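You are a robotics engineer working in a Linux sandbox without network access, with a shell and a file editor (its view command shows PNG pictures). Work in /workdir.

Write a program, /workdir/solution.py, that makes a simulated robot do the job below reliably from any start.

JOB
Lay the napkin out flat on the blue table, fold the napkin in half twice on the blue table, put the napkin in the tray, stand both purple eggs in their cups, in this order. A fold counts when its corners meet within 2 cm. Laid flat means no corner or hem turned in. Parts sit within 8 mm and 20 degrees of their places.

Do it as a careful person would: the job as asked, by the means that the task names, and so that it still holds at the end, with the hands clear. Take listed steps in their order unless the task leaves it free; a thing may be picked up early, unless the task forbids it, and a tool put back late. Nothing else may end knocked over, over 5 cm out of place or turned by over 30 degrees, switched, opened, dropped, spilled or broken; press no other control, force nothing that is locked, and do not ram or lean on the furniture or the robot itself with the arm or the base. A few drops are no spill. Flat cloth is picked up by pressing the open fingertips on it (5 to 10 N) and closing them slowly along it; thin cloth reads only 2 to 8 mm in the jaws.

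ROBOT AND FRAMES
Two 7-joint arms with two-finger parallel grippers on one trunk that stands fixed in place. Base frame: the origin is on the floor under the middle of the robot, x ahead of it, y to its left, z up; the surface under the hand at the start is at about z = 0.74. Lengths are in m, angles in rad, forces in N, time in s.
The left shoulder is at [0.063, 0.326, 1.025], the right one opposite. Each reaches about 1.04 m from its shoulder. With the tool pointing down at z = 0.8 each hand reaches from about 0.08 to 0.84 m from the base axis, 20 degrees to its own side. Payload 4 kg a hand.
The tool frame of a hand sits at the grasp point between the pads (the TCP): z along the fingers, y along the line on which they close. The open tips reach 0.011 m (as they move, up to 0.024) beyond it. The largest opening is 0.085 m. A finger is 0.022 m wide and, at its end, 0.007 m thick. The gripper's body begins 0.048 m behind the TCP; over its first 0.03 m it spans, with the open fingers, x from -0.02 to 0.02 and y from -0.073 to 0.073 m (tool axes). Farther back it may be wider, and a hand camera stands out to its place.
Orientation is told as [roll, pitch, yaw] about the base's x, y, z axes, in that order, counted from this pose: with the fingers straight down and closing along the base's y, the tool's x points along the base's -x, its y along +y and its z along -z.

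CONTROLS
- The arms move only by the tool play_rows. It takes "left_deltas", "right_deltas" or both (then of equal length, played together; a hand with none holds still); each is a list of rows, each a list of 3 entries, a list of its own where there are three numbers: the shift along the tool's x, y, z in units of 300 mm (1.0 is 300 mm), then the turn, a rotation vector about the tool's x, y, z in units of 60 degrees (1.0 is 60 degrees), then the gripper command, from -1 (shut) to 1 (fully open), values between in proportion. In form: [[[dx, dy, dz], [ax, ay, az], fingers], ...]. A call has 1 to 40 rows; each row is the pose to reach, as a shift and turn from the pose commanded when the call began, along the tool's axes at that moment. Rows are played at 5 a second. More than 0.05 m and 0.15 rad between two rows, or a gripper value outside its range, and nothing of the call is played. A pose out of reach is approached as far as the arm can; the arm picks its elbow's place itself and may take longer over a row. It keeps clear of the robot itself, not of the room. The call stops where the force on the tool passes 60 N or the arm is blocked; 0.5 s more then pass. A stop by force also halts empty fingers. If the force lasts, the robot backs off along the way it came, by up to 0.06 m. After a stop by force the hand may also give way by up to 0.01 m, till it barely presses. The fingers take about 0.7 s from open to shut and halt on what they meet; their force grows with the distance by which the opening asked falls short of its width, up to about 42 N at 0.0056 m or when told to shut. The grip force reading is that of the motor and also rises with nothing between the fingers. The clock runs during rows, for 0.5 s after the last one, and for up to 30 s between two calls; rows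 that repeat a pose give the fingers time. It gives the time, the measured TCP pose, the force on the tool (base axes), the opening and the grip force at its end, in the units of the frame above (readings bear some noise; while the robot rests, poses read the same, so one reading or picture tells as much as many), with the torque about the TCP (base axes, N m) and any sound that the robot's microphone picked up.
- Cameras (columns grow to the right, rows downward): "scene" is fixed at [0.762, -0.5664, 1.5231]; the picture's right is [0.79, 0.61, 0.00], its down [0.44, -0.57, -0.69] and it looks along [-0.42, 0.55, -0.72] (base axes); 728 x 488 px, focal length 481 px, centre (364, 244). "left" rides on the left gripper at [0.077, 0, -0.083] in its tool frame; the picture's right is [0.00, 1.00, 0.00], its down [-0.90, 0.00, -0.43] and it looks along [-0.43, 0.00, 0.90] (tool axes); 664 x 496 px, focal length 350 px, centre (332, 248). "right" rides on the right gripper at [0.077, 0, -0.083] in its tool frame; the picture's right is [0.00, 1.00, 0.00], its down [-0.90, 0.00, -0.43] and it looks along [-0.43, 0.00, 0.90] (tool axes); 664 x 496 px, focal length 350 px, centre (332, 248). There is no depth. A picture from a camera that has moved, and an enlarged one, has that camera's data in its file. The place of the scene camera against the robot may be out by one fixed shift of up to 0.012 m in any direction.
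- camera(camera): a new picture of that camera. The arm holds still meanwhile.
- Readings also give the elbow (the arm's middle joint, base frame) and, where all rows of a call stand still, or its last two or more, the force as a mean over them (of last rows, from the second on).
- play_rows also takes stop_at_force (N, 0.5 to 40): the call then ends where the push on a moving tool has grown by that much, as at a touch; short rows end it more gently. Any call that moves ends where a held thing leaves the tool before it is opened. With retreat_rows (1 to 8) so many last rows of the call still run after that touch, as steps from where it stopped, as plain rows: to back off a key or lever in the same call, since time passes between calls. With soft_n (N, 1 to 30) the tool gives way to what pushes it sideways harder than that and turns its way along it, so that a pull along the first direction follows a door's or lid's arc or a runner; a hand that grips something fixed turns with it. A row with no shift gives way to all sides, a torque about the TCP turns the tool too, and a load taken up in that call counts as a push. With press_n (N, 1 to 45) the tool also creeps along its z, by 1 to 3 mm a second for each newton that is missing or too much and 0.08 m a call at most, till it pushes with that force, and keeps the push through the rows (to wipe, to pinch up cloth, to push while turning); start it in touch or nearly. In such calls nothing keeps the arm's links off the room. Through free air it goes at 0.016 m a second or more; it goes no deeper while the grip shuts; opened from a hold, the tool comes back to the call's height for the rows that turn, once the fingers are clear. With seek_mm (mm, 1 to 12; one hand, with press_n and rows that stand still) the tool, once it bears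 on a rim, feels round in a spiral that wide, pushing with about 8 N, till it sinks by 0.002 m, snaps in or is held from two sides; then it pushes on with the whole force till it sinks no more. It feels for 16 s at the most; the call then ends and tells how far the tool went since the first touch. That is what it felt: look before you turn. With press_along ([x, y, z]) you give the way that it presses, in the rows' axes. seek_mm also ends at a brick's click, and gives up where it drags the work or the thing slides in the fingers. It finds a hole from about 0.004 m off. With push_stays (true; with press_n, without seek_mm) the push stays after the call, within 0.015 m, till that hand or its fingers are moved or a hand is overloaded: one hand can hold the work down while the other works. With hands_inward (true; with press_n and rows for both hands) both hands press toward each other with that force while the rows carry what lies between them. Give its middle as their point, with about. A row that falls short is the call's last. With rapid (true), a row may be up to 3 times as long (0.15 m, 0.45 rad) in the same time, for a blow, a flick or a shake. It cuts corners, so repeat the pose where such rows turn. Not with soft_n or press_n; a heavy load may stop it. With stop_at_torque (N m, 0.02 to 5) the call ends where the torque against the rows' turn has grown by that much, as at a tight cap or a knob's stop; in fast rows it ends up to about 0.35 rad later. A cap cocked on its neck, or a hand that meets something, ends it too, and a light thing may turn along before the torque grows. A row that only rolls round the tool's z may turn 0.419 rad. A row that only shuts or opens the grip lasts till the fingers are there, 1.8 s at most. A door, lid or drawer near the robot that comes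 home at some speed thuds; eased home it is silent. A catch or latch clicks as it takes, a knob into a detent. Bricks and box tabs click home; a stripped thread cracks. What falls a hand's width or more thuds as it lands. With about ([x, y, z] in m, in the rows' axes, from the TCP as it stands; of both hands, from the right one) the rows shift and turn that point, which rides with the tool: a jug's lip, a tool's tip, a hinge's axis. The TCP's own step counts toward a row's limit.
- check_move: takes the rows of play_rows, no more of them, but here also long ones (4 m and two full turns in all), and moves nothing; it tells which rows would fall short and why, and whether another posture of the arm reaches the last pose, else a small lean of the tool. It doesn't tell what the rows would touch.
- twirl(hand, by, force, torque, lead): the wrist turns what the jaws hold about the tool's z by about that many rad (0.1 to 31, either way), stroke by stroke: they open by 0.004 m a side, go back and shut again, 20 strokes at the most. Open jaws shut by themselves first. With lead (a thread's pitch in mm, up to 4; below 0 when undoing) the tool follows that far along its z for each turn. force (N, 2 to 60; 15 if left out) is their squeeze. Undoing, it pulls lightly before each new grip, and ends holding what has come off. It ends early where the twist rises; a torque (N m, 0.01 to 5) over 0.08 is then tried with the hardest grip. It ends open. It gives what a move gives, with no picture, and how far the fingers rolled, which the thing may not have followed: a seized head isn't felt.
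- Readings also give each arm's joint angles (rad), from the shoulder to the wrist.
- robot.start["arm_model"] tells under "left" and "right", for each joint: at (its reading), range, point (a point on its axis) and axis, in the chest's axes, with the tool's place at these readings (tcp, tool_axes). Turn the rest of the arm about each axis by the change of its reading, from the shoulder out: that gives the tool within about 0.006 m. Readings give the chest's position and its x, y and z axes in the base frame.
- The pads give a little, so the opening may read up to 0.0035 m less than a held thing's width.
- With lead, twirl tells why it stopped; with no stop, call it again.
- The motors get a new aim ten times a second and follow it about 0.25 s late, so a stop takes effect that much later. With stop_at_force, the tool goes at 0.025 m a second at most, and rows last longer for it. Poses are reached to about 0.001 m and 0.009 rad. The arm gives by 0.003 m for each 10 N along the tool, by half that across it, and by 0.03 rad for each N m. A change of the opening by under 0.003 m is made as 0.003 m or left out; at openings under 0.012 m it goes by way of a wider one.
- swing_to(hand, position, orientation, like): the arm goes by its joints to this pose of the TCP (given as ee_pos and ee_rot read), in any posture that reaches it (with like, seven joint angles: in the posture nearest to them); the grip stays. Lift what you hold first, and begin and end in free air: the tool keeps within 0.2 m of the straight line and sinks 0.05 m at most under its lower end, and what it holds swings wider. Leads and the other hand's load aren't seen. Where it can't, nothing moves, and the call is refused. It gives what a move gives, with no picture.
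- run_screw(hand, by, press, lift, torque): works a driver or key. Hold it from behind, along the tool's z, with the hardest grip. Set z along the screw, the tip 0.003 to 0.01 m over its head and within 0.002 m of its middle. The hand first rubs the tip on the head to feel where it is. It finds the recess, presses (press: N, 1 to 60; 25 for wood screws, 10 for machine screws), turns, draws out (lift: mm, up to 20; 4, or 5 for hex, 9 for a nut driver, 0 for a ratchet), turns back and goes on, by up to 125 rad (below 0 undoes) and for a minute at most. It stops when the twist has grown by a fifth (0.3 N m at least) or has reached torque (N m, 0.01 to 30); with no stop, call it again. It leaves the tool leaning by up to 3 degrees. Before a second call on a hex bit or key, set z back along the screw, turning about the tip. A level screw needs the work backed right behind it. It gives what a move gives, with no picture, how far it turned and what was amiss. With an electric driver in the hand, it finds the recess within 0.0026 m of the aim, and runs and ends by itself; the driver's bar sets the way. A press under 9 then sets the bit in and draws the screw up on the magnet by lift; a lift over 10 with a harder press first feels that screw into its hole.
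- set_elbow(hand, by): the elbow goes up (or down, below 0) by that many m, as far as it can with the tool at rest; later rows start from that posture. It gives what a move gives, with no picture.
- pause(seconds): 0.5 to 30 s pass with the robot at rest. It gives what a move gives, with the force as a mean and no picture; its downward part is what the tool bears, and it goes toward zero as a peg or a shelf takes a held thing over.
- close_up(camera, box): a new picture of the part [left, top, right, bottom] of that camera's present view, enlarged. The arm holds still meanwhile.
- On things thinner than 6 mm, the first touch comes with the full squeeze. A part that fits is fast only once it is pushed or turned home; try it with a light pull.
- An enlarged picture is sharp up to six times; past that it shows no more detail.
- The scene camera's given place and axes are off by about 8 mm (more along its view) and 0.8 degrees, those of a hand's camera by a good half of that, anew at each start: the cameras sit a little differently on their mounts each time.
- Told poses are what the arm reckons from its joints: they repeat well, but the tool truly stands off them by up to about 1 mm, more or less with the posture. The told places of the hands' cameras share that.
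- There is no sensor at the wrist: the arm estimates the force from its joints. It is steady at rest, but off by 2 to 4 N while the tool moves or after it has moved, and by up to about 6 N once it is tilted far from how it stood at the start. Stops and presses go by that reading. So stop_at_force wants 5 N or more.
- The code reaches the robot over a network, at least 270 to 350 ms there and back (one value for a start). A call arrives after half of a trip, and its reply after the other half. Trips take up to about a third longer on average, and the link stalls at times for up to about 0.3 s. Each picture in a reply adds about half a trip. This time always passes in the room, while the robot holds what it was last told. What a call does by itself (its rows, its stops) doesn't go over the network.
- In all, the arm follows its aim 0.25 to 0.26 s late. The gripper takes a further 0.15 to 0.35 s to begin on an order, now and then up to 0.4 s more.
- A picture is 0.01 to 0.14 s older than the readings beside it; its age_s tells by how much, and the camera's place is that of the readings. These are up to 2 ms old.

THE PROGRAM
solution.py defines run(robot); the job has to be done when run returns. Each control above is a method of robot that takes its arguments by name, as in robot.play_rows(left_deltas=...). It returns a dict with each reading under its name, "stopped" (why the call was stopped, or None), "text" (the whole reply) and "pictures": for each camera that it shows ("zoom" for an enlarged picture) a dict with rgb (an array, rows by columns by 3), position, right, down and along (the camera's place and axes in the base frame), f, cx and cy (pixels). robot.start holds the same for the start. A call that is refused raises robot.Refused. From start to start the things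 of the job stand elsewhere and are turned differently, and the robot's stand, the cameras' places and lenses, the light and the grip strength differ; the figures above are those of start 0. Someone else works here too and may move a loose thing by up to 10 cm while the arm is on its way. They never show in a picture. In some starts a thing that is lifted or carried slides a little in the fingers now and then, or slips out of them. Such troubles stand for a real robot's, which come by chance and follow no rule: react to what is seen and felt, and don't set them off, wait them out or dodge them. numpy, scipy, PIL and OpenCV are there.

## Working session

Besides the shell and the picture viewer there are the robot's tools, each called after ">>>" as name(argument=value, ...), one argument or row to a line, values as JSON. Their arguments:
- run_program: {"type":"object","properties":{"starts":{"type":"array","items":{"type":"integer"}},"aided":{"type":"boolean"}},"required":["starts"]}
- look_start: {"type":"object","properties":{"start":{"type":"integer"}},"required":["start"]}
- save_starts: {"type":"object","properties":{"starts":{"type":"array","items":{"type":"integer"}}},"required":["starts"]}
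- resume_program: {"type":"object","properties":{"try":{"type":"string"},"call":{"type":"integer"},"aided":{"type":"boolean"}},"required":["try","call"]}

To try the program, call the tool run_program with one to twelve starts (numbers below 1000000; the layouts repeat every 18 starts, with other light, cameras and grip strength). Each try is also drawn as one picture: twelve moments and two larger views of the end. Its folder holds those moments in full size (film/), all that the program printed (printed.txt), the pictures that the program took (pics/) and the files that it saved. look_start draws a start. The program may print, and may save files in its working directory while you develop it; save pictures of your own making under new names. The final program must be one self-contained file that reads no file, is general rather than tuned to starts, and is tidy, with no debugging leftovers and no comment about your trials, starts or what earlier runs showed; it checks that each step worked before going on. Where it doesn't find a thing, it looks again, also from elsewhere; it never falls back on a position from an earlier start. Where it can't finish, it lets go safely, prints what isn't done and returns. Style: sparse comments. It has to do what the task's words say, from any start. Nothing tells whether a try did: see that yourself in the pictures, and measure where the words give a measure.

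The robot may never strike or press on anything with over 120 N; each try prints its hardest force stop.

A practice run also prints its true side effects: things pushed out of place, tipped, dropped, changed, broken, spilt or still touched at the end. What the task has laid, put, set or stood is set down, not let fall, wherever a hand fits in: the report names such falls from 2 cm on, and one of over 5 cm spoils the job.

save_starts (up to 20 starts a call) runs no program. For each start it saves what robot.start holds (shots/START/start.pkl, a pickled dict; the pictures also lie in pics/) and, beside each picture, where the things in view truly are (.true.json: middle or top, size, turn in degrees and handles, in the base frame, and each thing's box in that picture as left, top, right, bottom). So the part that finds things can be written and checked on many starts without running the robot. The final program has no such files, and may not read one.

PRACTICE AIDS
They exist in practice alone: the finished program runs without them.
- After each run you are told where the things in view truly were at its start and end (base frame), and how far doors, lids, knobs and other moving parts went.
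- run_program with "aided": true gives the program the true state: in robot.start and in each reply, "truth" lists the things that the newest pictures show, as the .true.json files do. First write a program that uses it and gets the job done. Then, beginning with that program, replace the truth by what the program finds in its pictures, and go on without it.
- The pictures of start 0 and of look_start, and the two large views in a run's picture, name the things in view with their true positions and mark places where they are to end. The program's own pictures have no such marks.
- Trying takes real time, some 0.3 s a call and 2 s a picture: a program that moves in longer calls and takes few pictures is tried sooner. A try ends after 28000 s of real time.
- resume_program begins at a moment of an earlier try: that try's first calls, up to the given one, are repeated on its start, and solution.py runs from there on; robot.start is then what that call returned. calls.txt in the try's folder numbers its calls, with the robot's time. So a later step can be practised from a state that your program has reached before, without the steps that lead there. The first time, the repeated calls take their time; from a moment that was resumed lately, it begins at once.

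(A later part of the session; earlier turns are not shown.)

```bash
cd /workdir/dev; cat job.py
```

```text
class GiveUp(Exception):
    pass


Grip = namedtuple("Grip", "pose inward turn")
Hold = namedtuple("Hold", "p inward corner slant")
SIGN = {"left": 1, "right": -1}
OTHER = {"left": "right", "right": "left"}
CLOTH_Z = TABLE + 0.001
HELD = 0.0008
BITE = (-0.006, 0.037)
INSET = 0.03
SLANT = 1.0
PATIENCE = 2000


def on_table(hand, p):
    """The pose within reach, leaning if it can so that both fingertips stay level."""
    level = in_reach(hand, p, heading(p.yaw))
    return grounded(level if level and np.linalg.norm(level.lean) < 0.8 else reachable(hand, p))


def awkward(p):
    """How ill the pose suits a pinch: by its lean, by uneven fingertips and by a low camera."""
    return (2 * max(np.linalg.norm(p.lean) - 0.3, 0) + 30 * max(abs(p.rot[2, 1]) - 0.07, 0)
            + 200 * max(0.05 - (p.rot @ EYE)[2], 0))


def grip_at(hand, point, inward, bite=BITE, then=None, tilt=0.0):
    """A pinch with the fingers that far inward of the point, and room in the wrist to face another way then."""
    tip = v3(point + inward * np.mean(bite), CLOTH_Z)
    turn = 0 if then is None else np.clip(wrap(angle(then) - angle(inward)), -1.7, 1.7)
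    p = on_table(hand, pose(tip, fit_yaw(hand, tip, angle(inward) - PI / 2, turn), bite[1] - bite[0]))
    return Grip(p.but(lean=p.lean - tilt * inward), inward, turn)


def room(poses):
    """The gap between the two hands, each taken as a few balls."""
    balls = [[(p.back(d).tip, r) for d, r in ((0.03, 0.035), (0.1, 0.055), (0.17, 0.05), (0.25, 0.06), (0.33, 0.07))]
             + [(p.tip + p.rot @ EYE, 0.04)] for p in poses.values()]
    return min(dist(p, q) - r - s for p, r in balls[0] for q, s in balls[1]) if len(balls) == 2 else 1


def outward(hand, hold, way):
    """Which way the held edge faces once the napkin is laid."""
    return heading(hold.slant) * (way, SIGN[hand])


def spread_grips(holds, way):
    return {h: grip_at(h, k.p, k.inward, BITE, -outward(h, k, way), 0.04) for h, k in holds.items()}


def hem_stretches(cloth):
    """Stretches of the outline, anticlockwise, that may be one hem: worth, length, and the holds at either end."""
    line, n = cloth.line, len(cloth.line)
    hull = cv2.convexHull(line.astype(np.float32))
    dents = np.array([cv2.pointPolygonTest(hull, p, True) for p in line.tolist()])

    def smooth(i, run):
        return -40 * dents.take(i + np.arange(run), mode="wrap").max()

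    def plain(i):
        return [Hold(*cloth.edge(line[i % n]), None, 0)]

    def by(k, lead, side):
        across = unit(lead + side)
        return [Hold(*cloth.edge(k.p + INSET * lead), k.p, 0), Hold(*cloth.edge(k.p + INSET * side), k.p, PI / 2),
                Hold(k.p + INSET * across, across, k.p, PI / 4)]

    corners = [k for k in cloth.points() if k.match > 0.6]
    for k in corners:
        i = cloth.index(k.p)
        yield 1.5 + smooth(i, 270), 0.23, by(k, k.a, k.b), plain(i + 270)
        yield 1.5 + smooth(i - 270, 270), 0.23, plain(i - 270), by(k, k.b, k.a)
        for m in corners:
            run = (cloth.index(m.p) - i) % n
            if abs(k.kind - m.kind) == 1 or 320 < run < 1100 * dist(k.p, m.p) < 400:
                yield 3 if 250 < run < 420 else 1.5, SIDE - 2 * INSET, by(k, k.a, k.b), by(m, m.b, m.a)
    if cloth.area > 0.8 * SIDE ** 2:
        frame = cloth.frame()
        for p, q in zip(frame, np.roll(frame, -1, 0)):
            ends = [[Hold(*cloth.edge(r), None, 0)] for r in (p + INSET * unit(q - p), q - INSET * unit(q - p))]
            yield 2.9 - 20 * (cloth.gap(p) + cloth.gap(q)), min(dist(ends[0][0].p, ends[1][0].p), SIDE - 2 * INSET), *ends
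    for i in range(0, n, 40):
        yield smooth(i, 240), 0.22, plain(i), plain(i + 240)


def best_holds(cloth, spent, clear):
    """Where the hands should take the napkin, how far apart to draw them, and whether to lay it along x or against it."""
    options = []
    for worth, span, firsts, seconds in hem_stretches(cloth):
        for first, second, way in itertools.product(firsts, seconds, (1, -1)):
            holds = dict(zip(HANDS, (second, first)[::way]))
            chord, (dx, dy) = dist(first.p, second.p), holds["left"].p - holds["right"].p
            if dy < (0.03 if dx < 0 else 0.1) or not all(cloth.true[cloth.index(k.p)] and clear(k.p) for k in holds.values()):
                continue
            poses = {h: g.pose for h, g in spread_grips(holds, way).items()}
            score = worth + 4 * chord - abs(dx) - 0.5 * (bool(first.slant) + bool(second.slant)) - sum(map(awkward, poses.values()))
            score -= 0.8 * sum(dist(holds["left"].p, p) + dist(holds["right"].p, q) < 0.1 for p, q in spent)
            if room(poses) > 0.01:
                options.append((score, holds, max(span - 0.005, min(chord, 0.26)) - 0.018 * (bool(first.slant) + bool(second.slant)), way))
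    return max(options, key=lambda option: option[0])[1:] if options else None


class Job:
    def __init__(self, robot):
        self.arms = Arms(robot)

    # Looking

    def survey(self):
        """Finds the tray and the cups, and from the cups how the hand cameras really sit."""
        A = self.arms
        first = A.robot.start["pictures"]["right"]
        A.swing("right", pose([0.45, -0.28, 1.02], PI, OPEN))
        A.swing("left", pose([0.45, 0.26, 1.02], PI, OPEN))
        for aim in ((0.48, -0.18), (0.58, -0.18), (0.38, -0.18), (0.48, -0.35), (0.48, 0.0)):
            A.travel({"right": aimed("right", v3(aim, RIM), 0.68, lean=(-0.3, 0))})
            wide = A.shot("right")
            tray = find_tray(wide)
            cups = tray and find_cups(wide, tray[0], 0.15)
            if cups is not None:
                break
        else:
            raise GiveUp("the tray with the cups was not found")
        for _ in range(3):
            views = []
            for hand in ("right", "left"):
                if hand == "left":
                    A.travel({"right": pose([0.4, cups[0, 1] - 0.4, 1.0], PI - 0.5, OPEN)})
                straight = angle(cups[0] - SHOULDER[hand][:2]) + PI
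                for far, turn, aside in ((0.45, 0, 0.13), (0.45, 0, -0.13), (0.4, 1.2, 0), (0.2, 1.2, 0), (0.2, -1.2, 0), (0.4, -1.2, 0)):
                    yaw = straight + turn
                    A.travel({hand: aimed(hand, v3(cups.mean(0) + aside * perp(heading(yaw)), CUP_TOP), far, yaw)})
                    pic = A.shot(hand)
                    seen = find_cups(pic, cups.mean(0), 0.04)
                    log("cups", hand, far, seen)  #D
                    if seen is not None:
                        views.append((hand, pic, seen))
            A.travel({"left": pose([0.45, cups[0, 1] + 0.4, 1.05], PI, OPEN)})
            if all(sum(v[0] == h for v in views) >= 4 for h in HANDS):
                mount, cups, misfit = calibrate(views)
                log("calib", A.reply["time"], mount["left"], mount["right"], cups, float(misfit))  #D
                if misfit < 5:
                    break
        else:
            raise GiveUp("the hand cameras could not be checked on the cups")
        A.mount, self.cups = mount, cups
        self.tray, self.tray_way = find_tray(corrected(wide, mount["right"])) or tray
        log("tray", self.tray, self.tray_way)  #D
        self.edge = self.tray[0] - 0.195
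        self.site = np.array([max(self.edge + 0.04, 0.31) + SIDE / 2, self.tray[1] + 0.38])

    def over_tray(self, xy, margin):
        off = xy - self.tray
        return (abs(off @ self.tray_way) < TRAY[0] / 2 + margin) & (abs(off @ perp(self.tray_way)) < TRAY[1] / 2 + margin)

    def cloth_in(self, pic, lo, hi, near=None):
        plan = Plan(pic, lo, hi, CLOTH_Z)
        x, y = plan.grid.transpose(2, 0, 1)
        return find_cloth(plan, ~self.over_tray(plan.grid, 0.016) & (x > self.edge + 0.005) & (y < self.tray[1] + 0.735), near)

    def rest(self, hand):
        y = self.site[1] + (0.35 if hand == "left" else -0.42)
        return pose([0.42, y, 1.0], fit_yaw(hand, [0.42, y], PI, 0, 2 * PI), OPEN)

    def overview(self, aim=None, hand="left", busy=False):
        """The whole napkin from above; with busy, the other hand stays where it is."""
        A = self.arms
        aim, cloth = self.site if aim is None else aim, None
        for elsewhere in ((0.15, 0), (0, 0.2), (0, -0.2), (-0.1, 0)):
            goals = {hand: aimed(hand, v3(aim, TABLE), 0.66, lean=(-0.3, 0))}
            A.travel(goals if busy else {**goals, OTHER[hand]: self.rest(OTHER[hand])})
            cloth = self.cloth_in(A.shot(hand), aim - 0.35, aim + 0.35)
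            report("overview", A, cloth)  #D
            if cloth and (cloth.whole or busy or dist(cloth.middle, aim) < 0.03):
                break
            aim = cloth.middle if cloth else self.site + elsewhere
        if not cloth:
            raise GiveUp("the napkin was not found")
        return cloth

    def close_looks(self, grips, points):
        """The napkin round each point, seen from just over the grip there."""
        A = self.arms
        views = {h: aimed(h, v3(p, TABLE), 0.21, grips[h].pose.yaw, grips[h].pose.lean) for h, p in points.items()}
        if room(views) < 0.01:
            views = {h: g.pose.back(0.12).but(width=OPEN) for h, g in grips.items()}
        A.travel(views)
        return {h: self.cloth_in(A.shot(h), p - 0.09, p + 0.09, p) for h, p in points.items()}

    def confirmed(self, holds, grips):
        """The holds as they look from close by, or None if the napkin is no longer there."""
        fresh = {}
        for h, cloth in self.close_looks(grips, {h: k.p + 0.01 * k.inward for h, k in holds.items()}).items():
            k = holds[h]
            if not cloth or cloth.gap(k.p if k.corner is None else k.corner) > 0.025:
                return None
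            same = [c.p - k.corner for c in cloth.points() if k.corner is not None and dist(c.p, k.corner) < 0.02 and c.match > 0.6]
            p = k.p + sum(same[:1])
            fresh[h] = k._replace(p=p if k.slant else cloth.edge(p)[0])
        return fresh

    # Handling cloth

    def pinch(self, grips, tries, least=None, most=0.02, step=0.006, press=7):
        """Presses the open fingertips down and shuts them; tells whether all hold cloth.

        Each try says how much wider the outer and the inner finger start, and whether the outer one does the closing alone."""
        A = self.arms
        todo = grips
        for k, (outer, inner, sweep) in enumerate(tries):
            poses = {h: g.pose.moved(v3(g.inward) * (inner - outer) / 2).but(width=g.pose.width + outer + inner) for h, g in todo.items()}
            if k:
                self.stroke({h: -tries[k - 1][2] * g.inward for h, g in todo.items()}, max(p.width for p in poses.values()))
            if not A.travel({h: p.back(0.04) for h, p in poses.items()}, ({h: p.back(0.005) for h, p in poses.items()}, 0.03), height=0.78):
                return False
            now = dict(A.at)
            wide = max(p.width for p in poses.values())
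            parts = [1] * 4 + list(np.linspace(1, 0.015 / wide, round(wide / step) - 1)) + [0] * 3
            A.play([{h: now[h].but(width=now[h].width * f).moved(v3(g.inward) * sweep * now[h].width / 2 * (1 - f)) for h, g in todo.items()}
                    for f in parts], press_n=press)
            log("  pinch", A.reply["time"], [(h, np.round(A.at[h].lean, 2).tolist(), round(A.at[h].yaw, 2), A.width(h)) for h in todo])  #D
            todo = {h: g for h, g in grips.items() if not (least[h] if least else HELD) < A.width(h) < most}
            if not todo:
                return True
        return False

    def holding(self, hands=HANDS):
        return all(HELD < self.arms.width(h) < 0.02 for h in hands)

    def carry(self, *legs, **kw):
        """Goes through the legs, also after one hand has lost the cloth; tells whether all hands still hold it."""
        A = self.arms
        hands = list(legs[0][0])
        rows = A.route(*legs)
        for _ in range(4):
            if A.play(rows, **kw) or "left the tool" not in (A.reply["stopped"] or ""):
                break
            log("  lost", [A.width(h) for h in hands])  #D
            if all(A.width(h) < HELD for h in hands):
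                break
            i = min(range(len(rows)), key=lambda i: dist(rows[i][hands[0]].tip, A.at[hands[0]].tip))
            rows = between(A.at, rows[i]) + rows[i + 1:]
        return not A.reply["stopped"] and self.holding(hands)

    def let_go(self, hands=HANDS, width=0.05):
        A = self.arms
        height = max(A.at[h].tip[2] * self.holding([h]) for h in hands)
        if height > 0.78:
            ahead = max(self.edge + 0.2 - min(A.at[h].tip[0] for h in hands), 0) if height > 0.95 else 0
            over = {h: A.at[h].moved((ahead, 0, 0)) for h in hands}
            A.go({h: reachable(h, p) for h, p in over.items()}, ({h: reachable(h, p.but(tip=v3(p.tip, 0.765))) for h, p in over.items()}, 0.025))
        now = {h: A.at[h].but(width=max(width, A.at[h].width)) for h in hands}
        A.play([now] * 3 + between(now, {h: p.back(0.06) for h, p in now.items()}, 0.025))

    def stroke(self, ways, width=OPEN):
        """Presses the shut fingers down and opens them: one stays, the other strokes the cloth the given way."""
        now = dict(self.arms.at)
        self.arms.play([{h: now[h].but(width=width * f).moved(v3(way) * width / 2 * f) for h, way in ways.items()}
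                        for f in [0] * 4 + list(np.linspace(0.15, 1, 9)) + [1]], press_n=6)

    def sweep(self, starts, way):
        """Sets the fingers down shut at the starts and sweeps from there, with the moving finger a little raised."""
        A = self.arms
        starts = {h: p.but(lean=p.lean - 0.03 * way) for h, p in starts.items()}
        A.go(({h: A.at[h].but(tip=v3(A.at[h].tip, TABLE + 0.045)) for h in starts}, 0.02),
             ({h: p.moved(0.04 * UP) for h, p in starts.items()}, 0.02, 5), (starts, 0.015))
        self.stroke({h: way for h in starts})
        self.let_go()

    # Laying flat

    def draw_apart(self, span):
        """Lifts the held cloth a little and draws the hands that far apart, or until it is taut; gives how far they are."""
        A = self.arms
        self.carry(({h: reachable(h, A.at[h].moved(0.06 * UP)) for h in HANDS}, 0.02))
        chord = A.at["left"].tip - A.at["right"].tip
        more = span - np.linalg.norm(chord)
        if more > 0.005 and self.holding():
            self.carry(({h: reachable(h, A.at[h].moved(SIGN[h] * unit(chord) * more / 2)) for h in HANDS}, 0.005), stop_at_force=12)
            if A.reply["stopped"] and self.holding():
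                return dist(A.at["left"].tip, A.at["right"].tip) - 0.015
        return span

    def spread(self, holds, grips, span, way, turn_over, flap=0.0):
        """Hangs the napkin from both hands and lays it down, trailing, along x or against it."""
        A = self.arms
        forward = -way if turn_over else way
        end = self.site[0] + forward * (SIDE / 2 - BITE[1] - flap)

        def at(back, z):
            back, z = (back - flap, z - flap) if z > 0.8 else (back, z)
            row = {h: pose([end - forward * back, self.site[1] + SIGN[h] * span / 2, z], g.pose.yaw + g.turn, 0) for h, g in grips.items()}
            return {h: on_table(h, p) if z < 0.8 else reachable(h, p) for h, p in row.items()}

        while room(at(0.25, 1.13)) < 0.01:
            span += 0.01
        span = self.draw_apart(span)
        if room(at(0.25, 1.13)) < 0.01 or not any(self.holding([h]) for h in HANDS):
            return
        top = at(0.39, 1.085)
        lift = [(at(0.25, 1.13), 0.04), (top, 0.02), (top, 1, 5)]
        lay = [(at(0.37, 1.07), 0.025), (at(0.27, 1.035), 0.025), (at(0.025, 0.765), 0.025), (at(0, TABLE + 0.004), 0.012)]
        held = self.carry(*lift, *lay)
        if held and turn_over:
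            A.play([{h: A.at[h].but(width=OPEN) for h in HANDS}] * 3)
            self.sweep(at(0.03 + flap, TABLE + 0.004), np.array([forward, 0]))
        elif held:
            self.stroke({h: outward(h, k, way) for h, k in holds.items()}, 0.06)
        log("  laid", A.reply["time"], way, span, held, turn_over)  #D

    def at_corners(self, cloth):
        """For the near and for the far pair of corners, the ways inward and a function for poses on them."""
        frame = cloth.frame()
        first = min(range(4), key=lambda i: frame[i] @ (1, -1))
        for pair in ((first, first + 1), (first - 1, first - 2)):
            corners = {h: frame[i % 4] for h, i in zip(HANDS, pair)}
            inward = {h: unit(cloth.middle - p) for h, p in corners.items()}
            yield inward, lambda within, z: {h: on_table(h, pose(v3(p + inward[h] * within, TABLE + z), fit_yaw(h, p, angle(inward[h]) + PI / 2), 0))
                                             for h, p in corners.items()}

    def stroke_corners(self, cloth):
        for inward, at in self.at_corners(cloth):
            self.arms.travel(at(0.092, 0.04), (at(0.092, 0.004), 0.015), height=0.79)
            self.stroke({h: -way for h, way in inward.items()})
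            self.arms.go({h: self.arms.at[h].back(0.045) for h in HANDS})

    def press_corners(self, cloth):
        A = self.arms
        for _, at in self.at_corners(cloth):
            A.travel(at(0.065, 0.03), (at(0.045, 0.007), 0.012), (at(0.014, 0.004), 0.008), height=0.79)
            A.play([dict(A.at)] * 5, press_n=6)
            A.go({h: A.at[h].back(0.05) for h in HANDS})

    def flatten(self):
        """Gives the four corners of the napkin once it lies flat, or None if it will not."""
        A = self.arms
        aim, spent, turn_over, stuck = self.site + (0.06, 0), [], False, 0
        for _ in range(10):
            cloth = self.overview(aim)
            stuck = stuck + 1 if cloth.area < 0.55 * SIDE ** 2 else 0
            aim, stroked = None, cloth.flat(0.88, 0.3, 0.042, 0.045) and not cloth.flat(0.965, 0.338, 0.008, 0.008)
            if stroked:
                self.stroke_corners(cloth)
                TAG[0] = "stroked"  #D
                cloth = self.overview()
            if cloth.flat(0.93, 0.325, 0.016, 0.018):
                self.press_corners(cloth)
                TAG[0] = "pressed"  #D
                cloth = self.overview()
                if cloth.flat(0.965, 0.338, 0.0105, 0.012):
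                    return cloth.frame()
            if A.reply["time"] > VAR.get("limit", 1e9):  #D
                raise GiveUp("time")  #D
            choice = best_holds(cloth, spent, lambda p: not self.over_tray(p, 0.03))
            if not choice or stuck > 3 or A.reply["time"] > PATIENCE:
                break
            holds, span, way = choice
            # What the strokes have not opened is tucked under.
            turn_over = stroked and not turn_over and not any(k.slant for k in holds.values()) and max(map(cloth.gap, cloth.frame())) > 0.0105
            TAG[0] = f"w{way}" + "T" * int(turn_over)  #D
            log("CYCLE", TAG[0], span, *[x for k in holds.values() for x in (k.p, "-CDS"[(k.corner is not None) + round(k.slant / (PI / 4))])])  #D
            spent.append([k.p for k in holds.values()])
            holds = self.confirmed(holds, spread_grips(holds, way))
            if holds:
                grips = spread_grips(holds, way)
                if self.pinch(grips, [(0, 0, 1), (0, 0.02, 0), (0, 0.035, 0)]):
                    self.spread(holds, grips, span, way, turn_over)
                    spent = [[A.at[h].tip[:2] for h in HANDS]]
                self.let_go()
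        return None

    # Folding

    def fold_once(self, square):
        """Lifts the napkin by its middle line, so that it hangs doubled, and lays it down aslant with the hems trailing."""
        A = self.arms
        left = max(range(4), key=lambda i: square[i][1] + square[i - 1][1])
        grips, half = {}, VAR["rows"] * CHECK + 0.001
        more = (2 - VAR["rows"]) * 0.012
        for h, i in (("left", left), ("right", left - 2)):
            hem, along = (square[i] + square[i - 1]) / 2, unit(square[i] - square[i - 1])
            grips[h] = grip_at(h, hem + 0.018 * perp(along) + (0.0015, 0), along, (-half, half), heading(angle(along) + SLANT))
        if not self.pinch(grips, [(w, w, 0) for w in (0, 0.001, 0.002)], most=0.0055, step=0.004, press=9):
            return self.let_go()
        held, trail = dict(A.at), heading(SLANT)
        VAR.get("film") and hung("pinched", A, np.array([1.0, 0]))  #D
        start, turn = np.mean([p.tip[:2] for p in held.values()], 0), PI / 2 + SLANT - angle(held["left"].tip - held["right"].tip)
        goal = self.site + (0.02, -0.02) - trail * (0.064 + more / 2)
        # The left hand has to reach the far end upright for the second fold.
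        goal[0] -= np.clip(dist(goal + (0.19, 0), SHOULDER["left"][:2]) - 0.675, 0, 0.022)
        over = goal + trail * 0.25

        def at(middle, z, part=1.0):
            spin = Rot.from_rotvec(UP * turn * part)
            return {h: reachable(h, pose(spin.apply(p.tip - v3(start, TABLE)) * (0.993, 0.993, 1) + v3(middle, TABLE + z), p.yaw + turn * part, 0))
                    for h, p in held.items()}

        swing = [(at(start + (over - start) * t, 0.189 + more, t), 0.025) for t in (0, 0.25, 0.5, 0.75, 1)]
        if self.carry((at(start, 0.03, 0), 0.01)) and self.carry(*swing, (at(over, 0.174 + more), 1, 2), (at(over, 0.174 + more), 1, 6)):
            VAR.get("film") and hung("hung", A, trail)  #D
            log("  hung", [A.width(h) for h in HANDS])  #D
            # A brisk start makes the hems land trailing rather than tucked under.
            A.play([at(goal + trail * d, z) for d, z in ((0.15, 0.146 + more), (0.07, 0.09 + more * 0.6), (0.035, 0.045), (0.02, 0.025), (0, 0.01))], rapid=True)
            if not A.reply["stopped"]:
                VAR.get("film") and hung("landed", A, trail)  #D
                now = {h: A.at[h].but(width=0.03) for h in HANDS}
                A.play([now] * 4 + between(now, {h: p.moved(v3(-trail * 0.04)) for h, p in now.items()}, 0.015))
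        self.let_go()

    def fold_twice(self, frame, within):
        """Turns the far end of the doubled napkin over onto its near end, the left hand that far within the open side."""
        A = self.arms
        ends, goals = {"left": frame[2], "right": frame[1]}, {"left": frame[3], "right": frame[0]}
        along = unit(goals["left"] - ends["left"])
        across = -perp(along)
        inset, lean = {"left": within, "right": -0.016}, {"left": 0.16, "right": -0.36}
        REF[:] = goals["left"], along, across  #D
        corners("start", A)  #D

        def at(h, p, z, width=0.0, tilt=0.0):
            tip = v3(p - across * inset[h], TABLE + z)
            q = grounded(reachable(h, pose(tip, fit_yaw(h, p, angle(across) + PI, 0, 2 * PI), width, across * lean[h])))
            return q.but(lean=q.lean - along * tilt)

        def over(t, z):
            return {h: at(h, ends[h] + along * 0.038 + (goals[h] - ends[h] + 0.0095 * across - 0.068 * along) * t, z) for h in HANDS}

        def both_layers():
            log("  widths", [A.width(h) for h in HANDS])  #D
            return A.width("left") > 0.0022

        grips = {h: Grip(at(h, ends[h] + along * 0.0165, 0.001, 0.043, 0.05), along, 0) for h in HANDS}
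        if not (self.pinch(grips, [(0, 0, 1)], {"left": 0.0022, "right": HELD})
                and self.carry((over(0.08, 0.04), 0.025), (over(0.2, 0.08), 0.025), (over(0.2, 0.08), 1, 2)) and both_layers()):
            A.go((over(0, 0.004), 0.015))
            self.stroke({h: -along for h in HANDS}, 0.06)
            return self.let_go()
        corners("lifted", A, True)  #D
        arc = [(over(t, z), 0.025) for t, z in ((0.3, 0.095), (0.5, 0.11), (0.75, 0.085), (0.9, 0.045))]
        if not self.carry(*arc, (over(1, 0.01), 0.015)):
            return self.let_go()
        corners("carried", A, True)  #D
        A.play([{h: A.at[h].but(width=OPEN) for h in HANDS}] * 3)
        corners("opened", A, True)  #D
        self.sweep({h: at(h, goals[h] - along * 0.06, 0.004) for h in HANDS}, along)
        corners("swept", A, True)  #D

        def on_corner(d, z):
            return {"left": at("left", goals["left"] - along * d + across * (within - d), z)}

        A.go({"right": self.rest("right")})
        A.go(on_corner(0.05, 0.05), (on_corner(0.04, 0.018), 0.015), (on_corner(0.016, 0.012), 0.008))
        A.play([{"left": A.at["left"]}] * 6, press_n=6)
        A.go({"left": A.at["left"].back(0.06).but(width=OPEN)})
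        corners("pressed", A, True)  #D

    def folded(self):
        """Looks how often the napkin is folded with its corners meeting; gives that, or None, and its frame from the first crease on."""
        TAG[0] = "folded"  #D
        cloth = self.overview()
        gaps("FOLD", self.arms)  #D
        return cloth.folds(-heading(SLANT)), cloth

    def open_up(self, cloth):
        """Hangs a napkin that is folded once from its top layer, and lays it down on its other face; tells whether it got hold."""
        frame = cloth.facing(-heading(SLANT))
        along = unit(frame[3] - frame[2])
        inward, holds, grips = perp(along), {}, {}
        for h, corner in zip(HANDS, frame[:1:-1]):
            point = corner - SIGN[h] * INSET * along
            places = point + np.mgrid[22:37, -22:-7].reshape(2, -1).T @ np.array([inward, along]) / 1000
            depth = (cloth.weave(places, inward, along, 2)[1] - point) @ inward
            holds[h] = Hold(point, inward, None, 0)
            grips[h] = grip_at(h, point, inward, (depth - 0.001, depth + 2 * CHECK + 0.001), -outward(h, holds[h], 1))
        held = self.pinch(grips, [(0, 0, 0), (0.001, 0.001, 0), (0.001 - CHECK, 0.001 + CHECK, 0)], most=0.0028, step=0.004)
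        if held:
            self.spread(holds, grips, SIDE - 2 * INSET - 0.005, 1, True, 0.021)
        self.let_go()
        return held

    def shake_out(self, cloth):
        """Hangs the napkin from the top layer near its open corner, and lays it down trailing."""
        A = self.arms
        corner = cloth.line[np.argmax(cloth.line @ heading(2.0))]
        inward = unit(cloth.middle - corner)
        grip = grip_at("left", corner + 0.048 * inward if cloth.true[cloth.index(corner)] else cloth.middle, inward, (-0.017, 0.017))
        grip = grip._replace(pose=grip.pose.moved((TRAY_FLOOR - TABLE) * UP))

        def at(t, z):
            return {"left": reachable("left", pose(v3(self.site + t * heading(0.85), z), grip.pose.yaw, 0))}

        A.travel({"right": self.rest("right")})
        if self.pinch({"left": grip}, [(w, w, 0) for w in (0, 0.005, 0.013)]):
            up = [({"left": reachable("left", A.at["left"].moved(z * UP))}, step) for z, step in ((0.06, 0.02), (0.44, 0.04))]
            self.carry(*up, (at(-0.2, 1.2), 0.03), (at(-0.2, 1.2), 1, 4), (at(-0.1, 1.12), 0.03), (at(0.17, 0.78), 0.03), (at(0.2, 0.75), 0.015))
        self.let_go(["left"])

    def undo(self, cloth):
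        if cloth.area < 0.6 * SIDE ** 2 and not (cloth.doubled(-heading(SLANT)) and self.open_up(cloth)):
            self.shake_out(cloth)

    def fold_napkin(self):
        """Gives the napkin once it lies folded twice; begins anew where a fold does not come out right."""
        while self.arms.reply["time"] < PATIENCE:
            square = self.flatten()
            if square is not None:
                self.fold_once(square)
            folds, cloth = self.folded()
            if VAR.pop("redo", 0):  #D
                folds = None  #D
            for within in (0.058, 0.04, 0.064):
                if folds == 1 and square is not None:
                    self.fold_twice(cloth.facing(-heading(SLANT)), within)
                    folds, cloth = self.folded()
            if folds == 2 and square is not None:
                return cloth
            log("REDO", self.arms.reply["time"])  #D
            self.undo(cloth)
        raise GiveUp("the napkin would not fold with its corners meeting")
```

```bash
cd /workdir/dev; cat job2.py
```

```text
    # The tray

    def look_at_tray(self):
        """The napkin as it shows in the tray, if it does; finds the tray anew."""
        A = self.arms
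        TAG[0] = "tray"  #D
        for aside in ((0, 0), (0.1, 0), (0, 0.1), (0, -0.1)):
            A.travel({"right": aimed("right", v3(self.tray + aside, RIM), 0.62, lean=(-0.25, 0)), "left": self.rest("left")})
            pic = A.shot("right")
            tray = find_tray(pic)
            if tray:
                self.tray, self.tray_way = tray
                cloth = find_cloth_in_tray(pic, *tray)
                placed(A, cloth, self.tray)  #D
                return cloth
        raise GiveUp("the tray was not found")

    def steer(self, pull, lead):
        """Moves the held tip until the napkin's middle, that far behind it, lies on the tray's."""
        A = self.arms
        A.travel({"left": aimed("left", v3(self.tray, RIM), 0.55, lean=(-0.15, 0.45))}, height=1.0)
        aside = 0
        for _ in range(3):
            TAG[0] = "steer"  #D
            pic, now = A.shot("left"), A.at["right"]
            cloth = find_cloth_in_tray(pic, self.tray, self.tray_way, now.tip[:2])
            if not cloth:
                break
            off = self.tray - now.tip[:2] - lead * unit(cloth.middle - now.tip[:2])
            held_off(A, off)  #D
            if np.linalg.norm(off) < 0.003 or np.linalg.norm(off) > 0.04:
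                break
            # The napkin swings as it follows, so its middle makes only a part of a sideways step.
            step = np.clip(aside + 2 * off @ perp(pull), -0.022, 0.022) - aside
            aside += step
            if not A.go(({"right": now.moved(v3(off @ pull * pull + step * perp(pull))).but(yaw=now.yaw + step / 0.16)}, 0.006, 3)):
                break

    def draw_in(self, cloth):
        """Pinches the napkin's folded tip and draws it over the rim, toward the tray's far right corner."""
        A = self.arms
        f = cloth.facing(-heading(SLANT))
        inward, pull = unit(f[3] - f[1]), unit(self.tray_way - perp(self.tray_way))
        point = f[1] + 0.012 * inward
        grip, lead = grip_at("right", point, perp(inward), (-0.026, 0.026), perp(-pull)), dist(point, f.mean(0))
        end = (lead - 0.008) * heading(-PI / 4 - 0.08)

        def at(xy, z, turn):
            place = self.tray + xy[0] * self.tray_way + xy[1] * perp(self.tray_way)
            return {"right": reachable("right", pose(v3(place, z), grip.pose.yaw + grip.turn + turn, 0))}

        if self.pinch({"right": grip}, [(0, 0, 0), (0.007, 0.007, 0)], press=4):
            stag("t.pinched", A, inward, "left")  #D
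            if self.carry(({"right": A.at["right"].moved(0.02 * UP)}, 0.012), (at((-0.03, 0.2), 0.765, -0.8), 0.012, 6),
                          (at((-0.04, 0.16), 0.79, -0.8), 0.015), (at((-0.045, 0.05), 0.79, -0.8), 0.015), (at((-0.04, -0.028), 0.775, -0.4), 0.015),
                          (at(end + (-0.028, 0.008), 0.76, 0.1), 0.015), (at(end, 0.751, 0), 0.01)):
                self.steer(pull, lead)
        self.let_go(["right"], 0.04)

    def into_tray(self):
        """Folds the napkin and brings it into the tray; takes it out again if it does not lie well there."""
        cloth = self.fold_napkin()
        while self.arms.reply["time"] < PATIENCE + 200:
            self.look_at_tray()
            self.draw_in(cloth)
            inside = self.look_at_tray()
            if inside and dist(inside.middle, self.tray) < 0.008 and inside.folds(-perp(self.tray_way), 0.155, 0.19) == 2:
                return
            if VAR.get("accept") and inside:  #D
                return log("REJECT")  #D
            folds, cloth = (None, inside) if inside else self.folded()
            if folds != 2:
                self.shake_out(cloth)
                cloth = self.fold_napkin()
        raise GiveUp("the napkin would not go into the tray")

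    # Eggs

    def egg_scene(self):
        """Rough places of both eggs, and points on the stand and on the tray's rim."""
        A = self.arms
        A.straighten("right")
        eggs = []
        for aside in ((0.08, -0.13), (0.2, -0.13), (-0.05, -0.13), (0.08, 0.2)):
            aim = self.tray + aside
            A.travel({"right": aimed("right", v3(aim, TABLE), 0.68, lean=(-0.3, 0)), "left": self.rest("left")}, height=0.88)
            pic = A.shot("right")
            if aside == (0.08, -0.13):
                self.tray, self.tray_way = find_tray(pic) or (self.tray, self.tray_way)
                plan = Plan(pic, aim - 0.35, aim + 0.35, TABLE + 0.008, 0.003)
            eggs += [p for p, _ in find_eggs(pic) if all(dist(p, q) > 0.03 for q in eggs)]
            if len(eggs) >= 2:
                break
        r, g, b = plan.rgb.transpose(2, 0, 1)
        stand = plan.opened(g > 1.35 * np.maximum(r, b), 0.012)
        rim = self.over_tray(plan.grid, 0.002) & ~self.over_tray(plan.grid, -0.008)
        return eggs, [np.insert(plan.grid[stand], 2, TABLE + 0.015, 1), np.insert(plan.grid[rim], 2, RIM, 1)]

    def egg_view(self, near):
        pic = self.arms.shot("right")
        return [(pic["position"], outline) for p, outline in find_eggs(pic, near[2]) if dist(p, near) < 0.025][:1]

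    def egg_views(self, near):
        """The egg's outlines from two sides and from above."""
        across = perp(unit((near - SHOULDER["right"])[:2]))
        views = []
        for lean in (0.5, -0.5, 0):
            self.arms.travel({"right": aimed("right", near, 0.26, lean=lean * across - (0.1, 0))}, height=0.86)
            views += self.egg_view(near)
        return views

    def look_at_cups(self):
        A = self.arms
        for far, within in ((0.3, 0.04), (0.55, 0.15), (0.3, 0.04)):
            near = self.cups.mean(0)
            A.travel({"right": aimed("right", v3(near, CUP_TOP), far, lean=(-0.18, 0))}, height=0.88)
            pic = A.shot("right")
            eggs = [next((cup for cup in self.cups if dist(cup, p[:2]) < 0.009), p) for p, _ in find_eggs(pic)]
            cups = find_cups(pic, near, within, eggs)
            log("cups", cups)  #D
            if cups is not None:
                self.cups = cups
                if dist(cups.mean(0), near) < 0.02 and within < 0.1:
                    return
        raise GiveUp("the cups were not found")

    def move_egg(self, egg, views, cup, tops, others):
        """Takes the egg to the cup in the best way that the arm can do; tells whether there was one."""
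        A = self.arms
        rims = [np.insert(c + 0.0235 * WAYS, 2, CUP_TOP, 1) for c in self.cups]
        domes = [np.insert(p[:2] + r * WAYS, 2, SEAT + z, 1) for p in others for r, z in ((0.021, 0.008), (0.016, 0.02), (0.011, 0.026), (0.005, 0.028))]
        relief = Relief(np.vstack(tops + rims + domes))
        options = [(worth - sum(dist(grip.wrist, p.wrist) < 0.02 and abs(grip.yaw - p.yaw) < 0.3 for p in self.tried) - 2 * (z > 0.85), grip, end, z)
                   for worth, grip, end in ways_to_cup(egg, cup, relief) for z in (0.804, 0.855)]
        options.sort(key=lambda option: -option[0])
        for worth, grip, end, z in options[:40] + options[40::25]:
            across = [{"right": p.but(tip=v3(p.tip, z), width=EGG_SHUT)} for p in (grip, end)]
            path = [row["right"] for row in between(*across, 0.015)]
            if (all(ease(p, relief) > 0 for p in [grip.back(0.04), grip.back(0.08), *path, end.back(0.04), end.back(0.08)])
                    and (z > 0.85 or all(dist(p.tip[:2], q[:2]) > 0.052 for p in path for q in others))):
                approach = A.way_to({"right": grip.back(0.08)}, 0.88)
                log("  try", round(worth, 2), grip.tip, grip.yaw, grip.lean, end.tip, end.yaw, end.lean, z)  #D
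                if A.can(*approach, {"right": grip}, *across, {"right": end}):
                    break
        else:
            return False
        self.tried.append(grip)
        A.go(*approach)
        last = self.egg_view(egg.middle)
        seen = last and fit_egg(views + last, egg.middle)
        if not seen or dist(seen.middle, egg.middle) > 0.003 or seen.axis @ egg.axis < 0.95:
            return True
        if A.go(({"right": grip}, 0.02), stop_at_force=12):
            A.play([{"right": grip.but(width=w)} for w in (0.052, 0.045, EGG_SHUT, EGG_SHUT)])
            log("  grip", A.reply["time"], A.width("right"), A.reply["right_grasp_force"], A.reply["right_joint angles"])  #D
            if A.width("right") > EGG_SHUT + 0.002 and A.go((across[0], 0.012), (across[1], 0.02), (across[1], 1, 2)):
                A.go(({"right": end}, 0.01), stop_at_force=12)
                log("  set", A.reply["time"], A.width("right"), A.force("right"), A.reply["right_joint angles"])  #D
            elif A.width("right") > EGG_SHUT + 0.002:
                A.go((across[0], 0.02), ({"right": grip.but(width=EGG_SHUT)}, 0.012))
            A.play([{"right": A.at["right"].but(width=w)} for w in [0.046] * 8 + [0.052] * 4 + [EGG_OPEN] * 3])
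        A.go(({"right": A.at["right"].back(0.08)}, 0.02))
        return True

    def stand_eggs(self):
        self.tried = []
        for _ in range(12):
            places, tops = self.egg_scene()
            self.look_at_cups()
            cup_of = [next((k for k in (0, 1) if dist(p[:2], self.cups[k]) < 0.02), None) for p in places]
            log("EGGS", self.arms.reply["time"], np.array(places), cup_of, egg_truth(self.arms))  #D
            standing = 0
            for i in sorted(range(len(places)), key=lambda i: (cup_of[i] is None, dist(places[i][:2], self.tray))):
                views = self.egg_views(places[i])
                egg = fit_egg(views, places[i])
                if egg and cup_of[i] is not None and egg.axis[2] > 0.975 and egg.middle[2] < SEAT + 0.004:
                    standing += 1
                elif egg:
                    cup = self.cups[cup_of[i] if cup_of[i] is not None else int(0 in cup_of)]
                    if self.move_egg(egg, views, cup, tops, [p for p in places if p is not places[i]]):
                        break
            if standing == 2:
                return
        raise GiveUp("the eggs would not both stand in their cups")
```

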